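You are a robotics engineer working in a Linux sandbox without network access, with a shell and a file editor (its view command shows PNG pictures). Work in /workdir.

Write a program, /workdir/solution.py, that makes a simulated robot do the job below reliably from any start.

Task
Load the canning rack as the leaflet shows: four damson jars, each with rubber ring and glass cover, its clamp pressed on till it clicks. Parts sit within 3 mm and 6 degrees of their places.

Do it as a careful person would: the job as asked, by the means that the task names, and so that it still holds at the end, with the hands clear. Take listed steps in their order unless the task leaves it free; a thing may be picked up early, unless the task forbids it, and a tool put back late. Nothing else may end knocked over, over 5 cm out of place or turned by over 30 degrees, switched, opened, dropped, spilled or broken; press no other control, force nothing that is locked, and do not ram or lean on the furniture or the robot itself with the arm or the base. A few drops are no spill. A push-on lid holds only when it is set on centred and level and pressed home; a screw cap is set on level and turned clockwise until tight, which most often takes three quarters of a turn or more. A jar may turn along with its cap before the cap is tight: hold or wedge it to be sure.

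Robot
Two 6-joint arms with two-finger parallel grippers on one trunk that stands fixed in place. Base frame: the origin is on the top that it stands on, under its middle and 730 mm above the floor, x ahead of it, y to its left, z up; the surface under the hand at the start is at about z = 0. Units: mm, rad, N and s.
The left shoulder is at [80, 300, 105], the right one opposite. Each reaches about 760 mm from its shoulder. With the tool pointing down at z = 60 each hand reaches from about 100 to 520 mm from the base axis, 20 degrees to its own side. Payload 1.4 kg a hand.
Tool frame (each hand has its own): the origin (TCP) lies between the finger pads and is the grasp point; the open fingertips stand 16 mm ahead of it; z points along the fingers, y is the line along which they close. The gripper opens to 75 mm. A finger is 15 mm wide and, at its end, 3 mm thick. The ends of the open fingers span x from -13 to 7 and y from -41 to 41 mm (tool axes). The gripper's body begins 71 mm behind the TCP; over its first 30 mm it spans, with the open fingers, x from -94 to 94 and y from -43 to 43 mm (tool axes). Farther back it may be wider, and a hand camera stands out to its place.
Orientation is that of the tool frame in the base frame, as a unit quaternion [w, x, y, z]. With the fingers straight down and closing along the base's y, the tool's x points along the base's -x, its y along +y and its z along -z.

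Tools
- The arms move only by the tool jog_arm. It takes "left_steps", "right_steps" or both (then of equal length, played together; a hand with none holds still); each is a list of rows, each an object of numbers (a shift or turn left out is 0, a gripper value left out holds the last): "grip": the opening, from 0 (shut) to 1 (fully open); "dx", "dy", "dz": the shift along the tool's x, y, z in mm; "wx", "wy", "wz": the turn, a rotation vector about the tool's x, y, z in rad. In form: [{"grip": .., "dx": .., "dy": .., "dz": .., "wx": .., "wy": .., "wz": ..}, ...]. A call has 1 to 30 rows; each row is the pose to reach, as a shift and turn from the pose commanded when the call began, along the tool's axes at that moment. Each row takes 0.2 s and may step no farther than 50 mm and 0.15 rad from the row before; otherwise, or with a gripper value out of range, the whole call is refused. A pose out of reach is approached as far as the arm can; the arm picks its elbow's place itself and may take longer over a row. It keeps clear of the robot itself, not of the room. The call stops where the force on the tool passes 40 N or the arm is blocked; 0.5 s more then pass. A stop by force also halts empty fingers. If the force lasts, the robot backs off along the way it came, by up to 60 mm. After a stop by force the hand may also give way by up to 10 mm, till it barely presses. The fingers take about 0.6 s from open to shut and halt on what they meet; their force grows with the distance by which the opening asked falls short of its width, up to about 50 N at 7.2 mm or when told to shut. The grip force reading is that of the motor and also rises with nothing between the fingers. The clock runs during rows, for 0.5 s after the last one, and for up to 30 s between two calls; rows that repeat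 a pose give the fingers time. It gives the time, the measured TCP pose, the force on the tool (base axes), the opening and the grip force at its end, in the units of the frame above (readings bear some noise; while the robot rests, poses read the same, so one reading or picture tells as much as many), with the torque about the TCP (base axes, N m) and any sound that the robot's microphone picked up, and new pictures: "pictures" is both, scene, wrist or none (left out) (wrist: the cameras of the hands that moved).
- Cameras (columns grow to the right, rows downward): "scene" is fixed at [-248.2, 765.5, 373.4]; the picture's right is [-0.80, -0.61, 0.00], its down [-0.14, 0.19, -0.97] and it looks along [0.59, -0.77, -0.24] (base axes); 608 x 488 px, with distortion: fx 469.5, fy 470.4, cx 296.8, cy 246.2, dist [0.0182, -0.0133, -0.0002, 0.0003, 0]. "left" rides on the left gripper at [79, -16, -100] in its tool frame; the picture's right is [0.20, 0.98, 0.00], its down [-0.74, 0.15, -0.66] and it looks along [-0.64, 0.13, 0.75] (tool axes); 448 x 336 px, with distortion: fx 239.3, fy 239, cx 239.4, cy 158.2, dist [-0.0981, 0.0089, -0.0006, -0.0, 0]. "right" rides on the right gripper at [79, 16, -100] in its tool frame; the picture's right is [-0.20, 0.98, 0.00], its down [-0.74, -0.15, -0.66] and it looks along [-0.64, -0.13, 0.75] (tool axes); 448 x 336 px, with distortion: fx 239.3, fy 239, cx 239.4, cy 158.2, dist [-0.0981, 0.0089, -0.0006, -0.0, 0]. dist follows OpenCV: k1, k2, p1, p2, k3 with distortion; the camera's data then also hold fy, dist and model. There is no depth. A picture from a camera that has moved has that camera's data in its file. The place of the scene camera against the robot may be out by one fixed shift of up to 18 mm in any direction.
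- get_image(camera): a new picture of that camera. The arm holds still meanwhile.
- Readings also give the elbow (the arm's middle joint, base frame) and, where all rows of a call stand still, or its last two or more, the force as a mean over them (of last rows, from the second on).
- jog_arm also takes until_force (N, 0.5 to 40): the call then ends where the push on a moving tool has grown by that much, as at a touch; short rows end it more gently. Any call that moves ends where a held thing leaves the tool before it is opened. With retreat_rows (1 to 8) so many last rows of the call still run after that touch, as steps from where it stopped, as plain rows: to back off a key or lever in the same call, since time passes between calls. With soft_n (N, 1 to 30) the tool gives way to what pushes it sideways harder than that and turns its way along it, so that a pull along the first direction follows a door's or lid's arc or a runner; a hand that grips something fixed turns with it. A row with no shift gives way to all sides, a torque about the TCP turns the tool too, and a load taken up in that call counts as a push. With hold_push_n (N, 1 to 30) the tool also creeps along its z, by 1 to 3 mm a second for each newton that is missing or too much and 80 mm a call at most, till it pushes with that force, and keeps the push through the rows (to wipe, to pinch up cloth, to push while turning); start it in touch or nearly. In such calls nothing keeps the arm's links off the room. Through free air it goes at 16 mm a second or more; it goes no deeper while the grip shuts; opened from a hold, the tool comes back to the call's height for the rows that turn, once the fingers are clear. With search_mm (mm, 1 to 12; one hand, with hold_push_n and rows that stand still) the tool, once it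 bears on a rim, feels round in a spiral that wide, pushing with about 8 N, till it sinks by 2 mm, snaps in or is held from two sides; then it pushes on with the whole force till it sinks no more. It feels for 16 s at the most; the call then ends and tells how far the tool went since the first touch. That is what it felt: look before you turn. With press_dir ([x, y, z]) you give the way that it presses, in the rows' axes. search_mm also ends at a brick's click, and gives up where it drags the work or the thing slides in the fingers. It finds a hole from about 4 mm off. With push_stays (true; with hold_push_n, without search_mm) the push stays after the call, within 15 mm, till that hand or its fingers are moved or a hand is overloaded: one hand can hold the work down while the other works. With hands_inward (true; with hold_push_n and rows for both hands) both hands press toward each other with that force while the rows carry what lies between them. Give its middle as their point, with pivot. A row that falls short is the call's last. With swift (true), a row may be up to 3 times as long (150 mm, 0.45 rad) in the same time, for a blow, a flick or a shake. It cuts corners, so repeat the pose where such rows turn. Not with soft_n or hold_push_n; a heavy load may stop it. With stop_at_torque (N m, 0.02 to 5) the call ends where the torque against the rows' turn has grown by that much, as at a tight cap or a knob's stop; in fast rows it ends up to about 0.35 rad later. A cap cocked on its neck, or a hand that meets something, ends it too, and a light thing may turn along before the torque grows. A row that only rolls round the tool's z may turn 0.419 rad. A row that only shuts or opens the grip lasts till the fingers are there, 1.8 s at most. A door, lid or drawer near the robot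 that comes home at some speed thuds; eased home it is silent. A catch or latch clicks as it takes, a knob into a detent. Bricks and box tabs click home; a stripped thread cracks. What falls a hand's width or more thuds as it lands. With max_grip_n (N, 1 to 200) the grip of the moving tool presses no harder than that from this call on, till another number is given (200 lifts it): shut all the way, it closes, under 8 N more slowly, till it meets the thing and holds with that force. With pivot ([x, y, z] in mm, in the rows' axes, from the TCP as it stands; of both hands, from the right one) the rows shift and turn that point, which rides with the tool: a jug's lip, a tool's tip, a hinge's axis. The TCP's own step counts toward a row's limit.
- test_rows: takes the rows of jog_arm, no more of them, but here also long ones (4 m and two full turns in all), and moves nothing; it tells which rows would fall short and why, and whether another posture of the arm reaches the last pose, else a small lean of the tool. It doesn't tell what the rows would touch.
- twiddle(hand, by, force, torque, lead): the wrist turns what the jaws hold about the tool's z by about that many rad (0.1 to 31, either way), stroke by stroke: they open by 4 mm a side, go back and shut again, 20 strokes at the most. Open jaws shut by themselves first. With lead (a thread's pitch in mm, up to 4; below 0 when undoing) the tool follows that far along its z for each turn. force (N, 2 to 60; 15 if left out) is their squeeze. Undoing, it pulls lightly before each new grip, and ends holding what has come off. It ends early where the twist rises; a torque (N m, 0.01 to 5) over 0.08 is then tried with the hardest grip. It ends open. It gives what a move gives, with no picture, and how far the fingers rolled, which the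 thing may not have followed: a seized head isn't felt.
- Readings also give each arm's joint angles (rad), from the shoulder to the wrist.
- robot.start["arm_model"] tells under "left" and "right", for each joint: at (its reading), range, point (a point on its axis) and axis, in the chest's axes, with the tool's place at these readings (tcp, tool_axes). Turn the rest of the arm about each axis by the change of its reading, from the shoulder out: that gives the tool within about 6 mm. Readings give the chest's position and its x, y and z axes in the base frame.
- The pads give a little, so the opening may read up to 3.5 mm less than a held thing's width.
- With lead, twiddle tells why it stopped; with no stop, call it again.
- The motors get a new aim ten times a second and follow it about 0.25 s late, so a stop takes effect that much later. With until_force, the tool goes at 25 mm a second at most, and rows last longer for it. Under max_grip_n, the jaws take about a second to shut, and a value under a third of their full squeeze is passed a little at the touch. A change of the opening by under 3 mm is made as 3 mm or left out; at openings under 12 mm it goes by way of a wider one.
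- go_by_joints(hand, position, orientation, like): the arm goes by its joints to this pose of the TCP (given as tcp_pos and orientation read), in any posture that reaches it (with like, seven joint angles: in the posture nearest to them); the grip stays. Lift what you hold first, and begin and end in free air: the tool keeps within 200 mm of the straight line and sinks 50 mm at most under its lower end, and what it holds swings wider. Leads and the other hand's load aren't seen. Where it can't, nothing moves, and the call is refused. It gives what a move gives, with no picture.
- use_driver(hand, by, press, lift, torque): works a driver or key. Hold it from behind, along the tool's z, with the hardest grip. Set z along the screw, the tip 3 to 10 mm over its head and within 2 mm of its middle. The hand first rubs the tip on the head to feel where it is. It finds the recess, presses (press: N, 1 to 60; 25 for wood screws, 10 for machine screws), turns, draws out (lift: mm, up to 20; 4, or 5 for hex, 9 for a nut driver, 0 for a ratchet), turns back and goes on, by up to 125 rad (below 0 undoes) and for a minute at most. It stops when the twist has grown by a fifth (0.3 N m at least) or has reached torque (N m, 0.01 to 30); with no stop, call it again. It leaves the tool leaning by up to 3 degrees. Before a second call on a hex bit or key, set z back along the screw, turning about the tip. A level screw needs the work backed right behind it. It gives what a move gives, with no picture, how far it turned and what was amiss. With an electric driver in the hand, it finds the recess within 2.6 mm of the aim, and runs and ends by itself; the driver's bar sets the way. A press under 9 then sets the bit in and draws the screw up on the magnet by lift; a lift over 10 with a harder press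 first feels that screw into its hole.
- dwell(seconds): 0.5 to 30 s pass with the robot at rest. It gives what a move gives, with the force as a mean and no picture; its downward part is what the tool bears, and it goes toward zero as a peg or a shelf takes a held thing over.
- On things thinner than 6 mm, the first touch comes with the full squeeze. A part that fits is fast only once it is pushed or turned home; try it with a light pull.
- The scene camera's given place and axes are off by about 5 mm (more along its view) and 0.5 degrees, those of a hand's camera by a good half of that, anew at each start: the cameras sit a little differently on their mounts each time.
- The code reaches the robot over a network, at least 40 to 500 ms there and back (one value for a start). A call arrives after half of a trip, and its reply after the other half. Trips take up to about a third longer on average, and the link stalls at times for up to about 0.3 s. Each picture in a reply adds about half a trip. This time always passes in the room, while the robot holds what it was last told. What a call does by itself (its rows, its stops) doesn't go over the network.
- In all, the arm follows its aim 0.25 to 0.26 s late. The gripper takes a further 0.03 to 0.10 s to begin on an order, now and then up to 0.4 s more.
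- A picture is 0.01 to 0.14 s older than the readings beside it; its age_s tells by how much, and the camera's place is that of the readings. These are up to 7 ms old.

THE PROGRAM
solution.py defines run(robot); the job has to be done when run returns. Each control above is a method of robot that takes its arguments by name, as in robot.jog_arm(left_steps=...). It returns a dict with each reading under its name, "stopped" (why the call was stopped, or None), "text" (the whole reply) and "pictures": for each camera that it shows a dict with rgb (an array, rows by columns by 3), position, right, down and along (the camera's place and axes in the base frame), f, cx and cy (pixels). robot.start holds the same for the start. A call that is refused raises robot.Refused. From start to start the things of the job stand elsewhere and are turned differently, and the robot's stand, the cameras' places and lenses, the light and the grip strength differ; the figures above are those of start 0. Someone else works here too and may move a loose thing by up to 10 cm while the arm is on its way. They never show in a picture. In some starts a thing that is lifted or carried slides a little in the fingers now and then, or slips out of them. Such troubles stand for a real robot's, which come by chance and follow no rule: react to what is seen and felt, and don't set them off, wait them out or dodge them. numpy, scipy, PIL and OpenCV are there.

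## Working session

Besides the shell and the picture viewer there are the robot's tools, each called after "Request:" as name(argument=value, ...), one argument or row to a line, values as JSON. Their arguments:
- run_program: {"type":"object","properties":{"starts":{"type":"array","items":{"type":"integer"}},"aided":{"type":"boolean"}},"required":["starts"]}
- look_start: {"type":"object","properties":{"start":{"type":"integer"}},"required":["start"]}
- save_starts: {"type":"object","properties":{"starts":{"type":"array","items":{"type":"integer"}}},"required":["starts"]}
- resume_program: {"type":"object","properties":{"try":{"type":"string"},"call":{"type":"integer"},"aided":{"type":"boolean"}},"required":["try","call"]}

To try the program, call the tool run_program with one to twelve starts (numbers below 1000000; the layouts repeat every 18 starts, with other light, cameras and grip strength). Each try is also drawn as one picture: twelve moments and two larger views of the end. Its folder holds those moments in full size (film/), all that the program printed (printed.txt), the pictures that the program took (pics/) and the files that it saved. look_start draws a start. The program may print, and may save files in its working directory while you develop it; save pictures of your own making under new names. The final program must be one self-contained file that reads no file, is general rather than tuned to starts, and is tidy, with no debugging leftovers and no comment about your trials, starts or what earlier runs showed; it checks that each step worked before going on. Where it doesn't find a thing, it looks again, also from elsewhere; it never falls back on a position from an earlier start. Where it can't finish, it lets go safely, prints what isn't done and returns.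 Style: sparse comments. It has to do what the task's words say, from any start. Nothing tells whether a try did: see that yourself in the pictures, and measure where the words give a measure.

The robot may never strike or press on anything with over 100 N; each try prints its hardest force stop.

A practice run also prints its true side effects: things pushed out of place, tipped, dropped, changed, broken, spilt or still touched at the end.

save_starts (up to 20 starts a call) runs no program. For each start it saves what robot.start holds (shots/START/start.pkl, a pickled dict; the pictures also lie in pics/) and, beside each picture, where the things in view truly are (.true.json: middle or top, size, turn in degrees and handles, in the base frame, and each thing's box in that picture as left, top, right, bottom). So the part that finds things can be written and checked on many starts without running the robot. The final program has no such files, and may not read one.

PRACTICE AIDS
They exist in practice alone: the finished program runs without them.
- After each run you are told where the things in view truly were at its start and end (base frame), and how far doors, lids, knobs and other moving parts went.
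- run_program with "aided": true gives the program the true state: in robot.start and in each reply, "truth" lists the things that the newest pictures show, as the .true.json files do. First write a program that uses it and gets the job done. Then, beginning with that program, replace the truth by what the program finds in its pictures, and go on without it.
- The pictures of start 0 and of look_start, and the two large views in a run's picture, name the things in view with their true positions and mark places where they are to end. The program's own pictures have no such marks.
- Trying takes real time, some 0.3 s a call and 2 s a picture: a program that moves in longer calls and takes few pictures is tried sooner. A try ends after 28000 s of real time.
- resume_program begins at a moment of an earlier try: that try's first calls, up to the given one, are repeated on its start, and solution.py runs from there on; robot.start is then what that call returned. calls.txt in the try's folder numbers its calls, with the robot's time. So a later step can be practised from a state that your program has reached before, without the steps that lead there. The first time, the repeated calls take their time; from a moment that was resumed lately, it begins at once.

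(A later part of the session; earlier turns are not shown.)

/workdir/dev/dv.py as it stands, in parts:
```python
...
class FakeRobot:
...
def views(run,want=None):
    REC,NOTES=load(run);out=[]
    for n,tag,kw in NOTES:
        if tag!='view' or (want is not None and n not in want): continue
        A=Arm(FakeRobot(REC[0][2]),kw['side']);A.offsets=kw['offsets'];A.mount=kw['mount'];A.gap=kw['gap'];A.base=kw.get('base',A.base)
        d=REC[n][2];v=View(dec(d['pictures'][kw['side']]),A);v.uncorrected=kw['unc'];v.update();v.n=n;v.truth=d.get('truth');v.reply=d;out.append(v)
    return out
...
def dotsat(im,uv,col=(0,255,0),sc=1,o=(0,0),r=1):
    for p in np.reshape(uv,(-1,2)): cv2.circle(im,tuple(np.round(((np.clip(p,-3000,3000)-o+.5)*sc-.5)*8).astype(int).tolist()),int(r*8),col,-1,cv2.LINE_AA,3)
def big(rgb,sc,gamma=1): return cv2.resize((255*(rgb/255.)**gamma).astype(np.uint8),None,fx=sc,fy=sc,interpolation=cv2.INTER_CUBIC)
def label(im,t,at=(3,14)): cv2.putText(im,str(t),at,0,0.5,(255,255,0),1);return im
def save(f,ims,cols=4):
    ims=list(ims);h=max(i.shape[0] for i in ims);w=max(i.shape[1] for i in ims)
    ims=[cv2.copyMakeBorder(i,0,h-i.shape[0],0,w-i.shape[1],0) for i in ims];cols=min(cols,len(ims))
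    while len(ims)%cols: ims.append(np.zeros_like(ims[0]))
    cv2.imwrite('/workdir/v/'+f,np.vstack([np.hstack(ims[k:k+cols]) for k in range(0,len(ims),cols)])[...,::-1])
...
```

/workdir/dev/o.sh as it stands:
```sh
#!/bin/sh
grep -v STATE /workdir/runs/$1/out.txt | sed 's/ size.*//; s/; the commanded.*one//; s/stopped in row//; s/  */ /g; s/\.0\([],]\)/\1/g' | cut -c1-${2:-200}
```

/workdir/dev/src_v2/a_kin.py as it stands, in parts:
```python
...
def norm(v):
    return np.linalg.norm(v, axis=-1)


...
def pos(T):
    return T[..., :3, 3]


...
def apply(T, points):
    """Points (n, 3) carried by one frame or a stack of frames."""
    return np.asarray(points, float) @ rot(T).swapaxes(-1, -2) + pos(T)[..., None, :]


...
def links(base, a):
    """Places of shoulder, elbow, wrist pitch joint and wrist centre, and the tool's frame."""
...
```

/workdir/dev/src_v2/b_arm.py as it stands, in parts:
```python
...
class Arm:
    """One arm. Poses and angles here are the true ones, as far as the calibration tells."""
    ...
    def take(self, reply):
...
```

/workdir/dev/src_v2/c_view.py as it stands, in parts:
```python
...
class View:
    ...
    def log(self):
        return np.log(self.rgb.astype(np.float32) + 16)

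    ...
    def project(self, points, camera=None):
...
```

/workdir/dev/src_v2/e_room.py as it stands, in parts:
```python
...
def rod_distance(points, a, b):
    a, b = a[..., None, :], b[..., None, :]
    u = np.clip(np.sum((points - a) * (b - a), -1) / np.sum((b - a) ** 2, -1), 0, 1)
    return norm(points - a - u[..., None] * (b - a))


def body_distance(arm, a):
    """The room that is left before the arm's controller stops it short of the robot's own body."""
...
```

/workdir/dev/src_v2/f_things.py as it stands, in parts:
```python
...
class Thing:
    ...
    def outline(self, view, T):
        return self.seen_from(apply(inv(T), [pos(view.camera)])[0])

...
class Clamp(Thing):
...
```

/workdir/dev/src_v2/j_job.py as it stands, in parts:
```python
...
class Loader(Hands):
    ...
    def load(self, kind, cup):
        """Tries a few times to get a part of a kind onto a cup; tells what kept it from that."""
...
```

View /workdir/v/a.png

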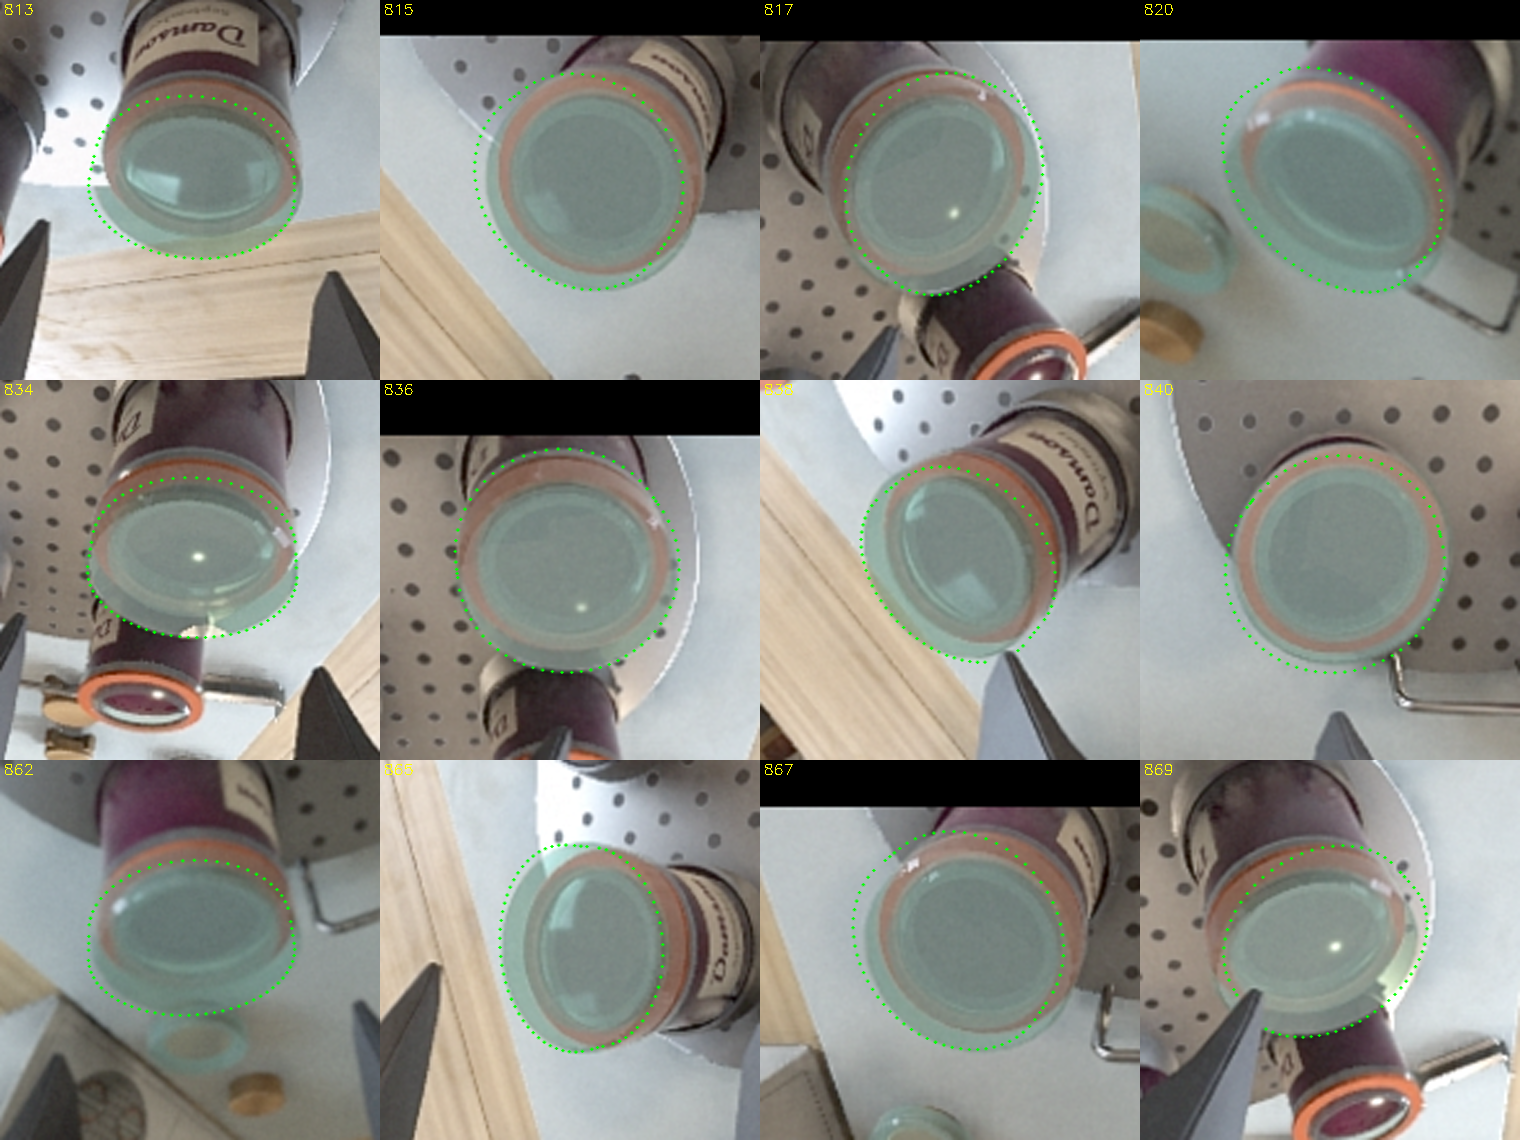

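```bash
cd /workdir && dev/o.sh 030_start2 150 | sed -n '/^\[213\] KEPT/,/^\[279\]/p' | head -12; echo; dev/o.sh 030_start7 150 | grep -E 'TROUBLE|check (jar|cover)' | head -14; echo; dev/o.sh 030_start4 160 | grep -B4 -E 'TROUBLE.*clamp'; python3 - <<'E'
import pickle
for r in (2,4):
    R,N=pickle.load(open(f'/workdir/runs/030_start{r}/log.pkl','rb'))
    for n,(name,kw,d) in enumerate(R):
        if d.get('stopped') or 'out of reach' in d.get('text',''): print(r,n,list(kw)[0],str(d['stopped'])[:90],[l[:150] for l in d['text'].split('\n') if 'out of reach' in l],d['left_tcp_pos'],d['right_tcp_pos'])
E
```

```text
[213] KEPT
[219] inspect jar 3 0.58 0.38 [147.51 123.87 28.55] 88.0 TRUE [147, 124, 28] t88 y91.0
[219] --- jar [147.51 123.87 28.55] left hold 17 lean 40.37 stop None
[223] locate jar 0.65 moved [ 1.71 1.4 -0.01] to [184.15 127.05 27.32]
[224] TROUBLE Trouble('the hand met something')
[234] inspect jar 3 0.36 0.29 [148.65 124.1 29.42] 88.0 TRUE [147, 124, 28] t88 y91.0
[234] --- jar [148.65 124.1 29.42] right hold 9 lean 38.0 stop None
[238] TROUBLE Trouble('the arm was stopped on its way')
[248] inspect jar 3 0.47 0.43 [149.29 125.96 29.41] 87.99 TRUE [147, 124, 28] t88 y91.0
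[248] --- jar [149.29 125.96 29.41] right hold 9 lean 37.99 stop None
[252] locate jar 0.62 moved [ 1.85 -0.47 0.12] to [186.05 127.71 28.3 ]
[264] shut 52.8 off [0.21 0.28 0.11] [-0.17 -0.01 -0.17] TRUE [148, 123, 28] t88 y91.0

[163] check jar [0.37 0.31 0.14] 0.39 0.6 TRUE [430, -47, 53] t0 y42.0
[201] check jar [0.41 0.61 0.33] 0.67 0.49 TRUE [429, -151, 53] t0 y137.0
[234] check jar [ 0.14 0.23 -0.05] 0.72 0.51 TRUE [325, -47, 53] t0 y-17.0
[258] TROUBLE Missing('the jar slipped out')
[315] check jar [0.1 0.68 0.07] 0.45 0.64 TRUE [325, -151, 53] t0 y133.0
[436] TROUBLE Missing('the fingers missed the ring')
[814] TROUBLE Trouble('no ring was found')
[852] check cover [ 0.84 -2.26 0.25] 3.99 0.37 TRUE [431, -47, 90] t0 y-121.0
[859] check cover [ 3.04 -1.73 -0.44] 7.69 0.34 TRUE [431, -47, 90] t0 y-121.0
[879] check cover [-2.27 -2.39 -0.24] 4.33 0.64 TRUE [428, -47, 90] t0 y-122.0
[886] check cover [-5.17 -2.48 0.81] 4.34 0.36 TRUE [428, -47, 90] t0 y-122.0
[910] check cover [ 1.22 -0.97 0.08] 4.21 0.45 TRUE [430, -47, 90] t0 y-121.0
[919] check cover [2.4 3.82 0.86] 4.8 0.27 TRUE [430, -47, 90] t0 y-121.0
[919] TROUBLE Missing('the cover is not in its place')

[1103] locate clamp 0.65 moved [ 4.51 6.52 -0.01] to [250.67 161.62 18.99]
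[1103] --- clamp [247.17 155.55 18.99] left hold 8 lean 45.0 stop (array([392.03, 284.73, 35.5 ]), np.float64(0.0))
[1105] locate clamp 0.62 moved [ 1.13 -0.14 -0.01] to [251.81 161.48 18.98]
[1119] shut 0.0 off [ 8.84 0.77 -7.76] [-0.16 0.65 -0.66] TRUE [241, 148, 19] t90 y149.0
[1121] TROUBLE Missing('the fingers missed the clamp')
--
[1216] inspect clamp 3 0.4 0.26 [241.23 148.91 18.76] 90.0 TRUE [241, 148, 19] t90 y149.0
[1216] --- clamp [241.23 148.91 18.76] left hold 8 lean 45.0 stop (array([242.67, 149.03, 35.5 ]), np.float64(0.0))
[1220] locate clamp 0.65 moved [-0.65 -0.17 0.02] to [244.19 154.73 18.77]
[1234] shut 0.0 off [ 8.45 -0.76 -8.19] [ 0.05 0.56 -0.78] TRUE [246, 145, 19] t90 y150.0
[1236] TROUBLE Missing('the fingers missed the clamp')
2 224 left_steps None ["left hand out of reach, approached as far as the arm can: row 2 (row 2: the arm would meet the robot's body; short by 7.0 mm and 0.017 rad)"] [144.9, 147.8, 88.9] [226.3, -503.2, 296.3]
2 236 right_steps None ['right hand out of reach, approached as far as the arm can: row 1 (row 1: the arm would meet the other arm; short by 34.0 mm and 0.052 rad)'] [225.0, 502.6, 291.5] [134.0, 93.8, 193.1]
2 237 right_steps None ['right hand out of reach, approached as far as the arm can: row 1 (row 1: the arm would meet the other arm; short by 25.0 mm and 0.052 rad)'] [225.0, 502.6, 291.6] [133.8, 93.9, 193.1]
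2 238 right_steps None ['right hand out of reach, approached as far as the arm can: row 1 (row 1: the arm would meet the other arm; short by 24.0 mm and 0.052 rad)'] [225.0, 502.6, 291.7] [133.8, 94.0, 193.1]
2 240 right_steps None ['right hand out of reach, approached as far as the arm can: row 2 (row 2: the arm would meet the other arm; short by 6.0 mm and 0.035 rad)'] [225.0, 502.6, 291.9] [133.8, 94.1, 193.2]
2 509 right_steps stopped in row 10 (right hand): the held thing left the tool; the commanded pose is now th [] [228.8, 500.0, 292.7] [292.0, -283.8, 39.7]
2 654 right_steps None ["right hand out of reach, approached as far as the arm can: row 16 (row 16: the arm would meet the robot's body; short by 4.0 mm and 0.07 rad)"] [234.8, 505.4, 290.6] [141.1, -431.6, 92.7]
2 655 right_steps None ["right hand out of reach, approached as far as the arm can: row 1 (row 1: the arm would meet the robot's body; short by 3.0 mm and 0.07 rad)"] [234.9, 505.4, 290.6] [141.2, -431.7, 92.8]
2 656 right_steps None ["right hand out of reach, approached as far as the arm can: row 1 (row 1: the arm would meet the robot's body; short by 3.0 mm and 0.07 rad)"] [234.9, 505.4, 290.6] [141.2, -431.7, 92.8]
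4 1116 left_steps stopped in row 2 (left hand): the force on the tool passed its limit at 41 N (the readings [] [258.0, 161.4, 46.6] [214.4, -498.2, 272.5]
4 1231 left_steps stopped in row 2 (left hand): the force on the tool passed its limit at 43 N (the readings [] [252.5, 154.8, 45.8] [215.5, -498.0, 274.6]
4 1235 left_steps stopped in row 1 (left hand): the force on the tool passed its limit at 49 N (the readings [] [227.4, 168.2, 58.3] [215.6, -498.0, 274.7]
4 1236 left_steps None ['left hand out of reach, approached as far as the arm can: row 4 (row 4: joint 4 at its end (1 is at the shoulder); short by 5.0 mm and 0.0 rad)'] [220.1, 172.7, 102.7] [215.6, -497.9, 274.7]
4 1237 left_steps None ['left hand out of reach, approached as far as the arm can: row 1 (row 1: joint 4 at its end (1 is at the shoulder); short by 9.0 mm and 0.017 rad)'] [221.8, 172.2, 105.6] [215.6, -497.9, 274.7]
4 1292 right_steps stopped in row 1 (right hand): the force on the tool passed its limit at 81 N (the reading [] [227.5, 497.9, 298.2] [264.7, 141.0, 27.6]
```

```bash
cd /workdir && dev/o.sh 030_start4 160 | sed -n '/^\[1236\]/,/^\[1300\]/p' | head -16; cat > dev/p22.py <<'E'
import sys;sys.path.insert(0,'/workdir/dev')
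from dv import *
R,N=load('030_start2');A=[Arm(FakeRobot(R[0][2]),s) for s in('left','right')]
for n in (224,236,238,240,654):
    for a in A: a.read=None;a.take(R[n][2])
    arm=A[0] if 'left_steps' in R[n][1] else A[1];o=A[arm is A[0]]
    sh,el,pi,ce,_,T=links(arm.nominal_base,arm.read);hand=apply(T, [[-35, 0, -63], [92, -18 * arm.sign, -106], [-41, 0, -147]])
    s2,e2,p2,c2,_,T2=links(o.nominal_base,o.read);post=pos(o.nominal_base)
    W=np.r_[hand,[ce,pi]]
    print(n,np.degrees(arm.read),'body',body_distance(arm,arm.read),'upper',rod_distance(W,s2,e2),'fore',rod_distance(W,e2,p2),'post',rod_distance(hand,post*[1,1,0],post-[0,0,7]))
R,N=load('030_start4')
for n in list(range(1227,1236))+list(range(1286,1294)):
    d=R[n][2];s='left' if n<1280 else 'right';print(n,R[n][0],len(R[n][1].get(s+'_steps',[])),d[s+'_tcp_pos'],d[s+'_force'],d[s+'_finger_gap'])
V=views('030_start4',set(range(1216,1237))|set(range(1275,1300)))
save('a.png',[label(v.rgb.copy(),v.n) for v in V if v.n>1217][:6],3)
E
python3 dev/p22.py
```

```text
[1236] TROUBLE Missing('the fingers missed the clamp')
[1251] found clamp 0.37 [520.09 2.45 35.97] 27.24
[1251] found clamp 0.26 [246.6 145.32 18.59] 90.0
[1258] inspect clamp 3 0.5 0.3 [ 447.03 -419.26 19.74] 89.98 TRUE [446, -416, 19] t90 y-12.0
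[1258] --- clamp [ 447.03 -419.26 19.74] right hold 16 lean 20.02 stop (array([242.67, 156.03, 19. ]), np.float64(90.0))
[1260] locate clamp 0.75 moved [-0.82 -0.39 -0.06] to [ 444.8 -426.51 19.69]
[1269] shut 62.7 off [-0.25 0.64 -0.12] [-0.31 -0.15 0.09] TRUE [446, -416, 19] t90 y-12.0
[1275] in hand 0.75 [ 0.24 0.15 -0.06] [-0.23 -0.05 0.06] gap 62.7 at [243.09 147.78 38.66] TRUE [242, 147, 39] t91 y180.0
[1289] entry False [-0.38 -0.58 6.96] want [242.67 156.03 19. ] TRUE [242, 147, 33] t90 y179.0
[1291] down [-0.03 0.68 9.05] [ -5.6 -13.4 25.2] TRUE [242, 148, 33] t90 y179.0
[1293] --- clamp [242.67 149.03 19. ] left hold 7 lean 45.0 stop (array([242.67, 149.03, 35.5 ]), np.float64(0.0))
[1297] locate clamp 0.4 moved [ 0.23 -6.62 0.71] to [242.9 149.41 19.71]
[1297] --- clamp [242.51 142.42 19.71] left hold 7 lean 44.98 stop (array([242.67, 149.03, 35.5 ]), np.float64(0.0))
[1300] locate clamp 0.43 moved [ 0.65 0.12 -0.04] to [243.55 149.53 19.66]
224 [-110.4   -21.91   55.27  -25.75   38.15  -59.7 ] body 8.932791669802015 upper [428.25 454.23 408.55 404.58 375.3 ] fore [436.11 454.23 408.62 404.58 375.3 ] post [450.15 516.63 466.85]
236 [ 88.17  18.99 -20.92 -11.68 -35.49 -79.3 ] body 56.37223290704438 upper [196.29 165.28 175.07 174.12 206.77] fore [204.2  174.72 175.07 174.12 206.77] post [280.21 252.11 330.59]
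238 [ 88.18  19.   -20.92 -11.68 -35.48 -79.41] body 56.56507670981635 upper [196.15 164.97 174.97 174.04 206.71] fore [204.07 174.43 174.97 174.04 206.71] post [280.13 251.94 330.55]
240 [ 88.18  19.02 -21.01 -11.67 -35.48 -79.41] body 56.76817066076988 upper [195.95 164.67 174.8  173.9  206.7 ] fore [203.82 174.08 174.8  173.9  206.7 ] post [280.15 251.91 330.64]
654 [-111.21   -0.18   47.92  -14.86   41.01  -25.49] body 13.461284042952713 upper [728.66 670.26 724.74 726.2  750.83] fore [728.72 670.26 724.74 726.2  750.83] post [756.68 736.23 775.19]
1227 jog_arm 2 [252.1, 154.7, 44.4] [1.6, 5.9, 25.2] 74.5
1228 jog_arm 5 [250.1, 154.9, 42.8] [2.4, 6.3, 31.0] 74.5
1229 jog_arm 2 [250.1, 154.9, 42.6] [3.1, 6.4, 34.3] 74.5
1230 jog_arm 2 [250.1, 154.9, 42.5] [2.2, 6.5, 37.5] 74.5
1231 jog_arm 2 [252.5, 154.8, 45.8] [1.2, 0.5, 6.8] 74.5
1232 jog_arm 2 [252.2, 155.0, 45.6] [5.2, -0.1, 18.0] 74.5
1233 jog_arm 2 [250.5, 154.9, 44.2] [3.0, 5.3, 27.1] 74.5
1234 jog_arm 3 [250.6, 154.2, 45.5] [1.9, 4.8, 26.9] 0.0
1235 jog_arm 3 [227.4, 168.2, 58.3] [-0.7, 1.0, 5.0] 70.0
1286 jog_arm 2 [257.0, 125.0, 41.2] [-3.3, -8.2, 23.1] 62.7
1287 jog_arm 2 [257.1, 125.3, 41.1] [-5.1, -10.2, 22.9] 62.7
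1288 jog_arm 2 [257.1, 125.4, 41.0] [-4.8, -9.6, 23.0] 62.7Traceback (most recent call last):
  File "/workdir/dev/p22.py", line 13, in <module>
    d=R[n][2];s='left' if n<1280 else 'right';print(n,R[n][0],len(R[n][1].get(s+'_steps',[])),d[s+'_tcp_pos'],d[s+'_force'],d[s+'_finger_gap'])
                                                                                              ~^^^^^^^^^^^^^^
KeyError: 'right_tcp_pos'
```

View /workdir/v/a.png

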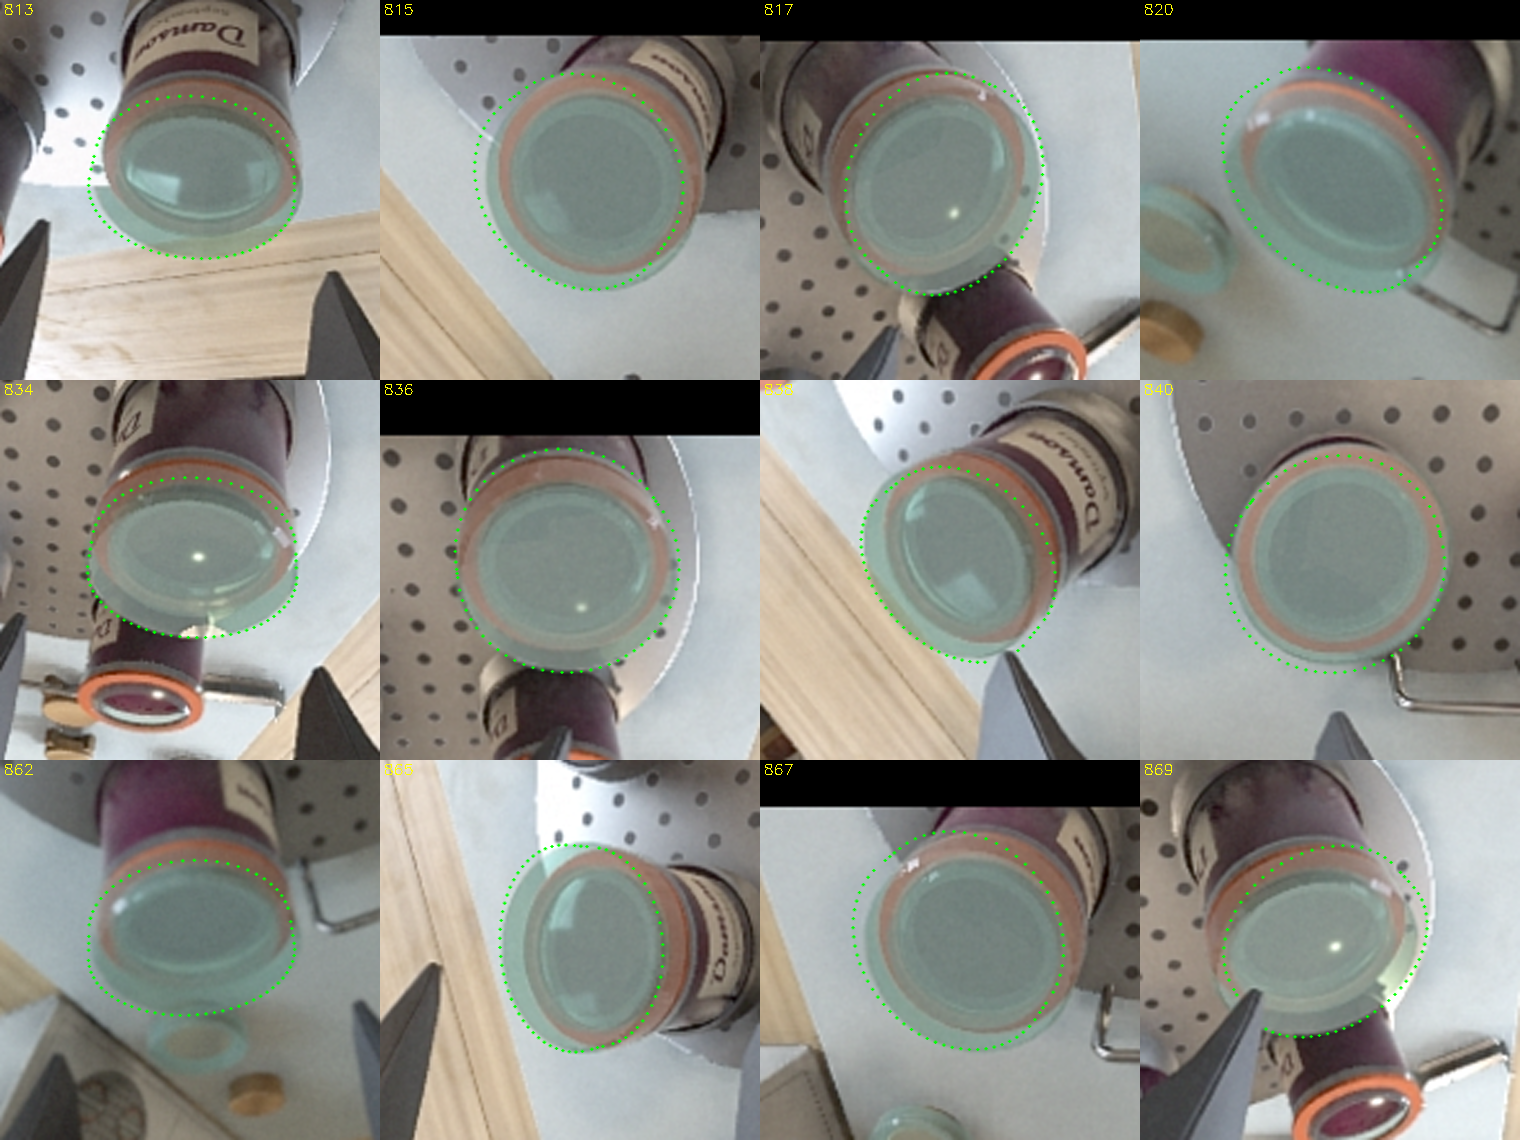

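```bash
cd /workdir && cat > dev/p22.py <<'E'
import sys;sys.path.insert(0,'/workdir/dev')
from dv import *
R,N=load('030_start4')
for n in list(range(1218,1228)):
    d=R[n][2];s='left'
    if R[n][0]=='jog_arm': print(n,len(R[n][1].get(s+'_steps',[])),d[s+'_tcp_pos'],d[s+'_force'],d[s+'_joint angles'])
F=[kw for n,t,kw in N if t=='fit' and kw['n']==1220][0];th=Clamp(F['T'])
V=views('030_start4',{1220,1297});v=V[0];im=big(v.rgb,1.5);ol=th.outline(v,th.T);dotsat(im,v.project(apply(th.T,ol[:,:3])),sc=1.5)
print(v.tool, th.T)
save('a.png',[im,big(V[1].rgb,1.5)],2)
E
python3 dev/p22.py
```

```text
1218 0 [228.0, 497.6, 294.0] [1.2, -0.3, -0.2] [-0.88, -0.473, 0.0, 1.674, 1.084, 1.559, 0.024]
1219 20 [249.9, 156.9, 62.6] [0.2, 0.9, 0.8] [0.054, 0.312, 0.0, 2.122, 1.204, 0.89, 0.958]
1221 5 [250.5, 154.8, 46.5] [-0.3, 1.2, 1.5] [0.061, 0.349, 0.0, 2.147, 1.134, 0.885, 0.96]
1222 3 [252.0, 155.9, 45.9] [0.3, 0.6, 7.2] [0.052, 0.353, 0.0, 2.149, 1.129, 0.88, 0.958]
1223 2 [251.6, 155.0, 45.9] [2.1, 1.6, 11.3] [0.058, 0.354, 0.0, 2.149, 1.129, 0.878, 0.958]
1224 2 [252.1, 154.9, 45.4] [3.9, 3.9, 14.5] [0.058, 0.354, 0.0, 2.149, 1.124, 0.878, 0.96]
1225 2 [251.4, 154.8, 44.8] [5.0, 3.0, 19.3] [0.058, 0.354, 0.0, 2.152, 1.122, 0.878, 0.96]
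1226 2 [251.6, 154.8, 44.7] [4.8, 3.7, 21.0] [0.058, 0.354, 0.0, 2.15, 1.122, 0.878, 0.962]
1227 2 [252.1, 154.7, 44.4] [1.6, 5.9, 25.2] [0.058, 0.358, 0.0, 2.149, 1.122, 0.878, 0.965]
[[ -0.36  -0.86  -0.37 245.61]
 [ -0.61   0.51  -0.6  158.43]
 [  0.7    0.01  -0.71  59.23]
 [  0.     0.     0.     1.  ]] [[ -0.86  -0.     0.52 244.19]
 [  0.52   0.     0.86 154.73]
 [ -0.     1.    -0.    18.77]
 [  0.     0.     0.     1.  ]]
```

View /workdir/v/a.png

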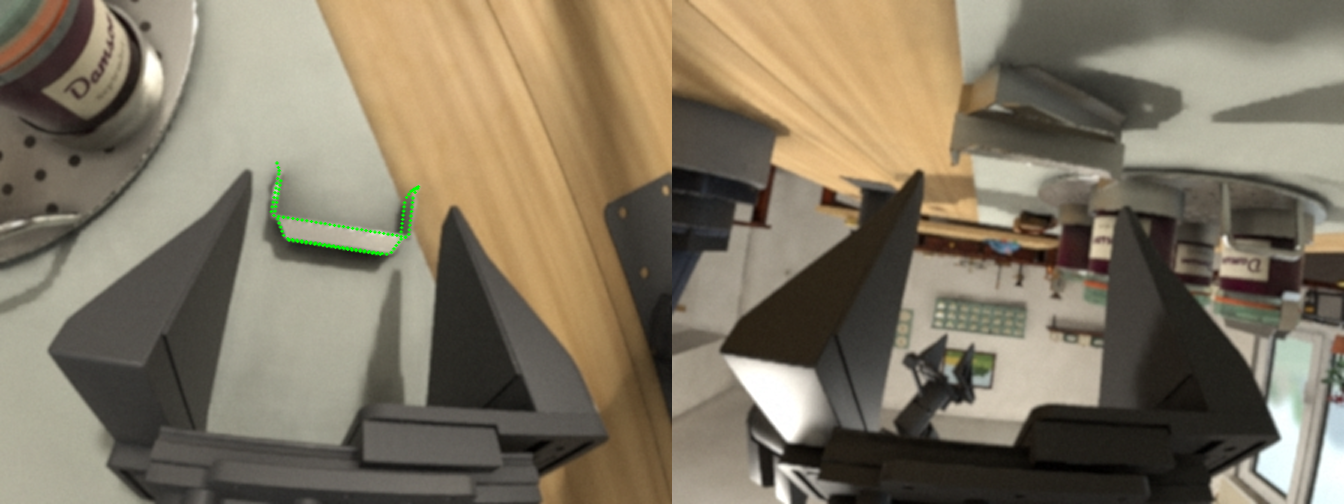

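```bash
cd /workdir && cat > dev/takes.py <<'E'
import sys,re
kind=sys.argv[1]
for run in sys.argv[2:]:
    last=None;out=[]
    for l in open(f'/workdir/runs/{run}/out.txt'):
        l=re.sub(r'\s+',' ',l).replace('[ ','[')
        m=re.match(r'\[(\d+)\] --- (\w+) \[(.*?)\] (\w+) hold (\d+) lean ([\d.]+)',l)
        if m: last=m
        m=re.match(r'\[(\d+)\] shut ([\d.]+) off \[(.*?)\]',l)
        if m and last and last[2]==kind:
            p=[round(float(x)) for x in last[3].split()];o=[round(float(x)) for x in m[3].split()]
            out.append(f'{m[1]}:{last[4][0]}h{last[5]}@{p[0]},{p[1]} g{float(m[2]):.0f}'+(f' OFF{o}' if max(map(abs,o))>1 else ''))
    print(run,' | '.join(out))
E
python3 dev/takes.py clamp 030_start2 030_start4 030_start7 030_start13; python3 - <<'E'
import sys;sys.path.insert(0,'/workdir/dev')
from dv import *
R,N=load('030_start4')
print(R[1220][2]['truth'] and [(t['name'],t['centre'],t['size']) for t in R[1220][2]['truth']])
names={}
for _,_,d in R:
    for t in d.get('truth') or []: names.setdefault(t['name'],set()).add(tuple(t['centre']))
print({k:(len(v) if len(v)>5 else v) for k,v in names.items()})
for k in (7,8): print(Clamp.holds.frames[k])
E
```

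```text
030_start2 1508:rh14@236,-347 g63 | 1530:rh8@273,-405 g63 | 1558:lh4@379,210 g63 | 1625:rh13@492,-455 g64 | 1656:rh8@273,-405 g63 | 1688:lh4@304,285 g63 | 1770:rh13@516,-300 g64 | 1795:rh8@273,-405 g63 | 1818:lh4@244,120 g63 | 1898:rh13@504,-146 g64 | 1916:rh8@273,-405 g63 | 1951:lh4@244,300 g63 OFF[-1, -1, -2] | 2037:lh4@395,285 g63 | 2094:lh4@379,180 g63 | 2184:lh6@303,195 g63 | 2223:lh2@244,299 g63
030_start4 1083:rh16@367,-436 g63 | 1119:lh8@247,156 g0 OFF[9, 1, -8] | 1157:rh7@163,-161 g63 OFF[-2, 3, 0] | 1188:lh4@244,-106 g63 | 1234:lh8@241,149 g0 OFF[8, -1, -8] | 1269:rh16@447,-419 g63 | 1306:lh7@243,142 g68 | 1346:rh4@250,145 g63 | 1385:rh7@486,-365 g63 | 1415:lh2@243,149 g63
030_start7 1821:rh14@447,-310 g63 | 1844:lh7@242,50 g63 | 1875:rh2@302,110 g63 | 1911:lh16@189,-202 g63 | 1935:rh7@242,50 g63 | 1957:rh2@286,-505 g63 | 2068:rh16@495,-542 g63 | 2105:lh10@256,214 g63 | 2129:rh2@242,35 g63
030_start13 1018:rh14@489,-322 g63 | 1044:rh8@274,-455 g63 OFF[1, 1, -2] | 1068:rh4@303,145 g63 | 1134:rh14@391,-506 g63 | 1154:rh8@274,-455 g63 | 1176:rh4@349,-455 g63 | 1265:rh13@194,-175 g64 OFF[1, 1, -2] | 1294:rh8@274,-455 g63 | 1315:rh4@349,-455 g63 | 1391:rh16@532,-249 g63 | 1413:rh8@274,-455 g63 | 1436:rh4@243,85 g63 | 1519:rh4@500,-275 g63 | 1591:rh4@302,145 g63 | 1674:rh2@425,-469 g63 | 1714:rh2@514,-382 g63
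[('damson jar', [428.0, -52.0, 53.0], [58.0, 58.0, 70.0]), ('rubber sealing ring', [297.0, -195.0, 26.0], [57.0, 56.0, 2.0]), ('glass jar cover', [292.0, 395.0, 29.0], [58.0, 58.0, 11.0]), ('damson jar', [326.0, -52.0, 53.0], [58.0, 58.0, 70.0]), ('rubber sealing ring', [428.0, 51.0, 83.0], [57.0, 56.0, 2.0]), ('glass jar cover', [326.0, 52.0, 90.0], [58.0, 58.0, 11.0]), ('damson jar', [429.0, 51.0, 53.0], [58.0, 58.0, 70.0]), ('rubber sealing ring', [326.0, 52.0, 83.0], [57.0, 56.0, 2.0]), ('glass jar cover', [428.0, 51.0, 90.0], [58.0, 58.0, 11.0]), ('damson jar', [326.0, 52.0, 53.0], [58.0, 58.0, 70.0]), ('rubber sealing ring', [428.0, -51.0, 83.0], [57.0, 56.0, 2.0]), ('glass jar cover', [429.0, -53.0, 90.0], [58.0, 58.0, 11.0]), ('spring clamp', [429.0, 51.0, 88.0], [66.0, 14.0, 33.0]), ('spring clamp', [241.0, 148.0, 19.0], [66.0, 14.0, 33.0]), ('spring clamp', [446.0, -416.0, 19.0], [66.0, 14.0, 33.0]), ('spring clamp', [485.0, -362.0, 19.0], [66.0, 14.0, 33.0])]
{'damson jar': 54, 'rubber sealing ring': 58, 'glass jar cover': 52, 'spring clamp': 101}
[[-0.   -1.   -0.    0.  ]
 [-0.71  0.   -0.71 10.96]
 [ 0.71  0.   -0.71  1.96]
 [ 0.    0.    0.    1.  ]]
[[ -0.    -1.     0.    -0.  ]
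 [ -0.71   0.     0.71 -10.96]
 [ -0.71   0.    -0.71   1.96]
 [  0.     0.     0.     1.  ]]
```

```bash
cd /workdir && python3 - <<'E'
import sys;sys.path.insert(0,'/workdir/dev')
from dv import *
R,N=load('030_start4')
for n in (1221,1222,1225,1227,1229,1230,1106,1107,1110,1114,1115):
    d=R[n][2];print(n,d['left_tcp_pos'],d['left_force'],d['left_wrist_torque'],d['left_orientation'])
import cv2
im=cv2.imread('/workdir/runs/030_start4/film.png');print(im.shape)
E
ls runs/030_start4 runs/030_start4/film
```

```text
1221 [250.5, 154.8, 46.5] [-0.3, 1.2, 1.5] [0.03, 0.03, -0.07] [-0.358, -0.47, 0.788, -0.173]
1222 [252.0, 155.9, 45.9] [0.3, 0.6, 7.2] [0.84, -0.16, -0.17] [-0.358, -0.473, 0.785, -0.177]
1225 [251.4, 154.8, 44.8] [5.0, 3.0, 19.3] [2.04, -0.48, -0.62] [-0.359, -0.472, 0.786, -0.177]
1227 [252.1, 154.7, 44.4] [1.6, 5.9, 25.2] [2.6, -1.44, 0.12] [-0.359, -0.474, 0.784, -0.177]
1229 [250.1, 154.9, 42.6] [3.1, 6.4, 34.3] [3.37, -1.58, -0.23] [-0.365, -0.475, 0.782, -0.174]
1230 [250.1, 154.9, 42.5] [2.2, 6.5, 37.5] [3.76, -1.96, -0.07] [-0.365, -0.474, 0.782, -0.174]
1106 [257.8, 162.5, 46.5] [-0.2, -1.0, 1.0] [-0.05, 0.02, -0.03] [-0.359, -0.479, 0.781, -0.178]
1107 [258.4, 162.2, 45.4] [3.2, 0.4, 9.5] [1.01, -0.34, -0.4] [-0.357, -0.482, 0.78, -0.178]
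1110 [259.1, 161.9, 44.6] [3.2, 0.3, 17.4] [1.93, -0.55, -0.56] [-0.356, -0.481, 0.78, -0.18]
1114 [256.9, 162.0, 42.7] [1.8, 1.7, 32.3] [3.41, -1.31, -0.75] [-0.364, -0.482, 0.777, -0.178]
1115 [257.1, 162.3, 42.6] [3.0, 2.5, 36.0] [3.85, -1.24, -0.98] [-0.365, -0.482, 0.776, -0.178]
(1000, 1280, 3)
runs/030_start4:
calls.txt
film
film.png
log.pkl
out.txt
pics
printed.txt
solution.py

runs/030_start4/film:
00_0s.png
01_57s.png
02_125s.png
03_245s.png
04_386s.png
05_592s.png
06_905s.png
07_1120s.png
08_1384s.png
09_1710s.png
10_2233s.png
11_2678s.png
```

View /workdir/runs/030_start4/film/10_2233s.png

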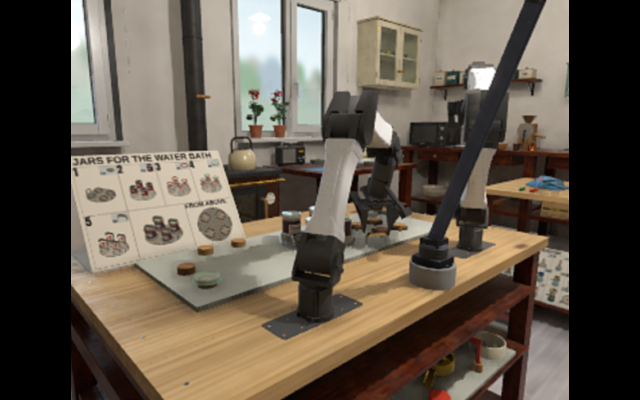

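```bash
cd /workdir
python3 - <<'E'
import sys,glob,pickle,numpy as np
np.set_printoptions(precision=1,suppress=True)
for r in sorted(glob.glob('/workdir/runs/029_*'))+sorted(glob.glob('/workdir/runs/030_*')):
    R,N=pickle.load(open(r+'/log.pkl','rb'));F=[]
    for name,kw,d in R:
        for s in('left','right'):
            if s+'_steps' in kw: F.append(d[s+'_force'])
    F=np.array(F);n=np.linalg.norm(F,axis=1)
    print(r[-7:],len(F),np.percentile(n,[50,90,99,100]),np.percentile(F[:,2],[0,50,90,99,100]))
E
dev/o.sh 030_start13 130 | grep -E 'TROUBLE|press|check ring' | cut -c1-110 | sed -n 1,26p
```

```text
start18 79 [3.3 5.1 6.6 6.6] [-3.1 -0.6  2.   2.8  3.1]
start21 87 [3.1 5.1 6.1 6.2] [-3.2 -0.1  2.   2.9  3. ]
start23 80 [3.3 5.2 6.3 6.5] [-3.2 -0.6  2.   2.9  3. ]
start25 72 [3.5 5.5 7.1 8.1] [-2.9  0.2  2.   3.1  3.2]
start26 74 [3.3 4.6 5.9 6.5] [-2.5 -0.6  1.9  2.5  3.1]
start27 80 [3.3 5.9 6.7 6.8] [-2.7  0.2  1.9  3.   3.2]
start28 79 [3.3 5.1 6.  6. ] [-3.3 -0.1  1.9  3.1  3.5]
start29 80 [3.3 5.4 6.8 7.4] [-3.  -0.1  1.9  2.5  2.7]
start30 84 [3.3 5.4 6.9 7.3] [-3.3 -0.9  2.1  3.   3. ]
start32 81 [3.3 5.1 6.5 6.9] [-3.3 -0.4  1.9  2.8  3. ]
start13 1265 [ 2.7  5.7  9.4 24.8] [-5.3  0.2  2.   8.3 24.8]
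_start2 1676 [ 2.5  5.2  7.  25.9] [-4.5  0.2  1.9  5.5 25.8]
_start4 1016 [ 2.6  5.7 26.2 38.1] [-4.3  0.3  2.9 25.4 37.5]
_start7 1485 [ 2.7  5.6 12.3 33.2] [-4.6  0.1  2.1 12.3 33. ]
[159] TROUBLE Trouble('no room for the hand')
[347] check ring [-0.24 0.24 -0.03] 0.24 0.79 TRUE [430, 3, 83] t0 y-88.0
[400] check ring [-0.6 -0.89 -0.22] 0.19 0.75 TRUE [429, -103, 83] t0 y7.0
[446] check ring [-0.14 -0.35 0.08] 1.29 0.79 TRUE [325, 2, 83] t0 y16.0
[500] check ring [-0.07 0.17 0.16] 0.66 0.8 TRUE [325, -102, 83] t0 y27.0
[592] TROUBLE Missing('the cover is not in its place')
[624] TROUBLE Missing('the cover is not there')
[1003] TROUBLE Trouble('no cover was found')
[1102] TROUBLE Trouble('the clamp did not go home')
[1224] TROUBLE Trouble('the clamp did not go home')
[1357] TROUBLE Trouble('the clamp did not go home')
[1480] TROUBLE Trouble('the clamp did not go home')
[1556] TROUBLE Trouble('the clamp did not go home')
[1635] TROUBLE Trouble('the clamp did not go home')
[1687] press 12.0 [ 1.3 0. 11.9] None TRUE [429, -104, 90] t2 y89.0
[1690] press 20.0 [ 0.4 -0.5 18.6] None TRUE [429, -103, 89] t2 y89.0
[1693] press 27.0 [ 1.4 0.6 24.8] None heard: snap TRUE [428, -103, 88] t0 y89.0
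[1730] press 12.0 [-0.3 0.9 10.4] None TRUE [325, 3, 89] t2 y92.0
[1733] press 20.0 [-0.8 0.3 18.2] None heard: snap TRUE [325, 3, 88] t0 y92.0
```

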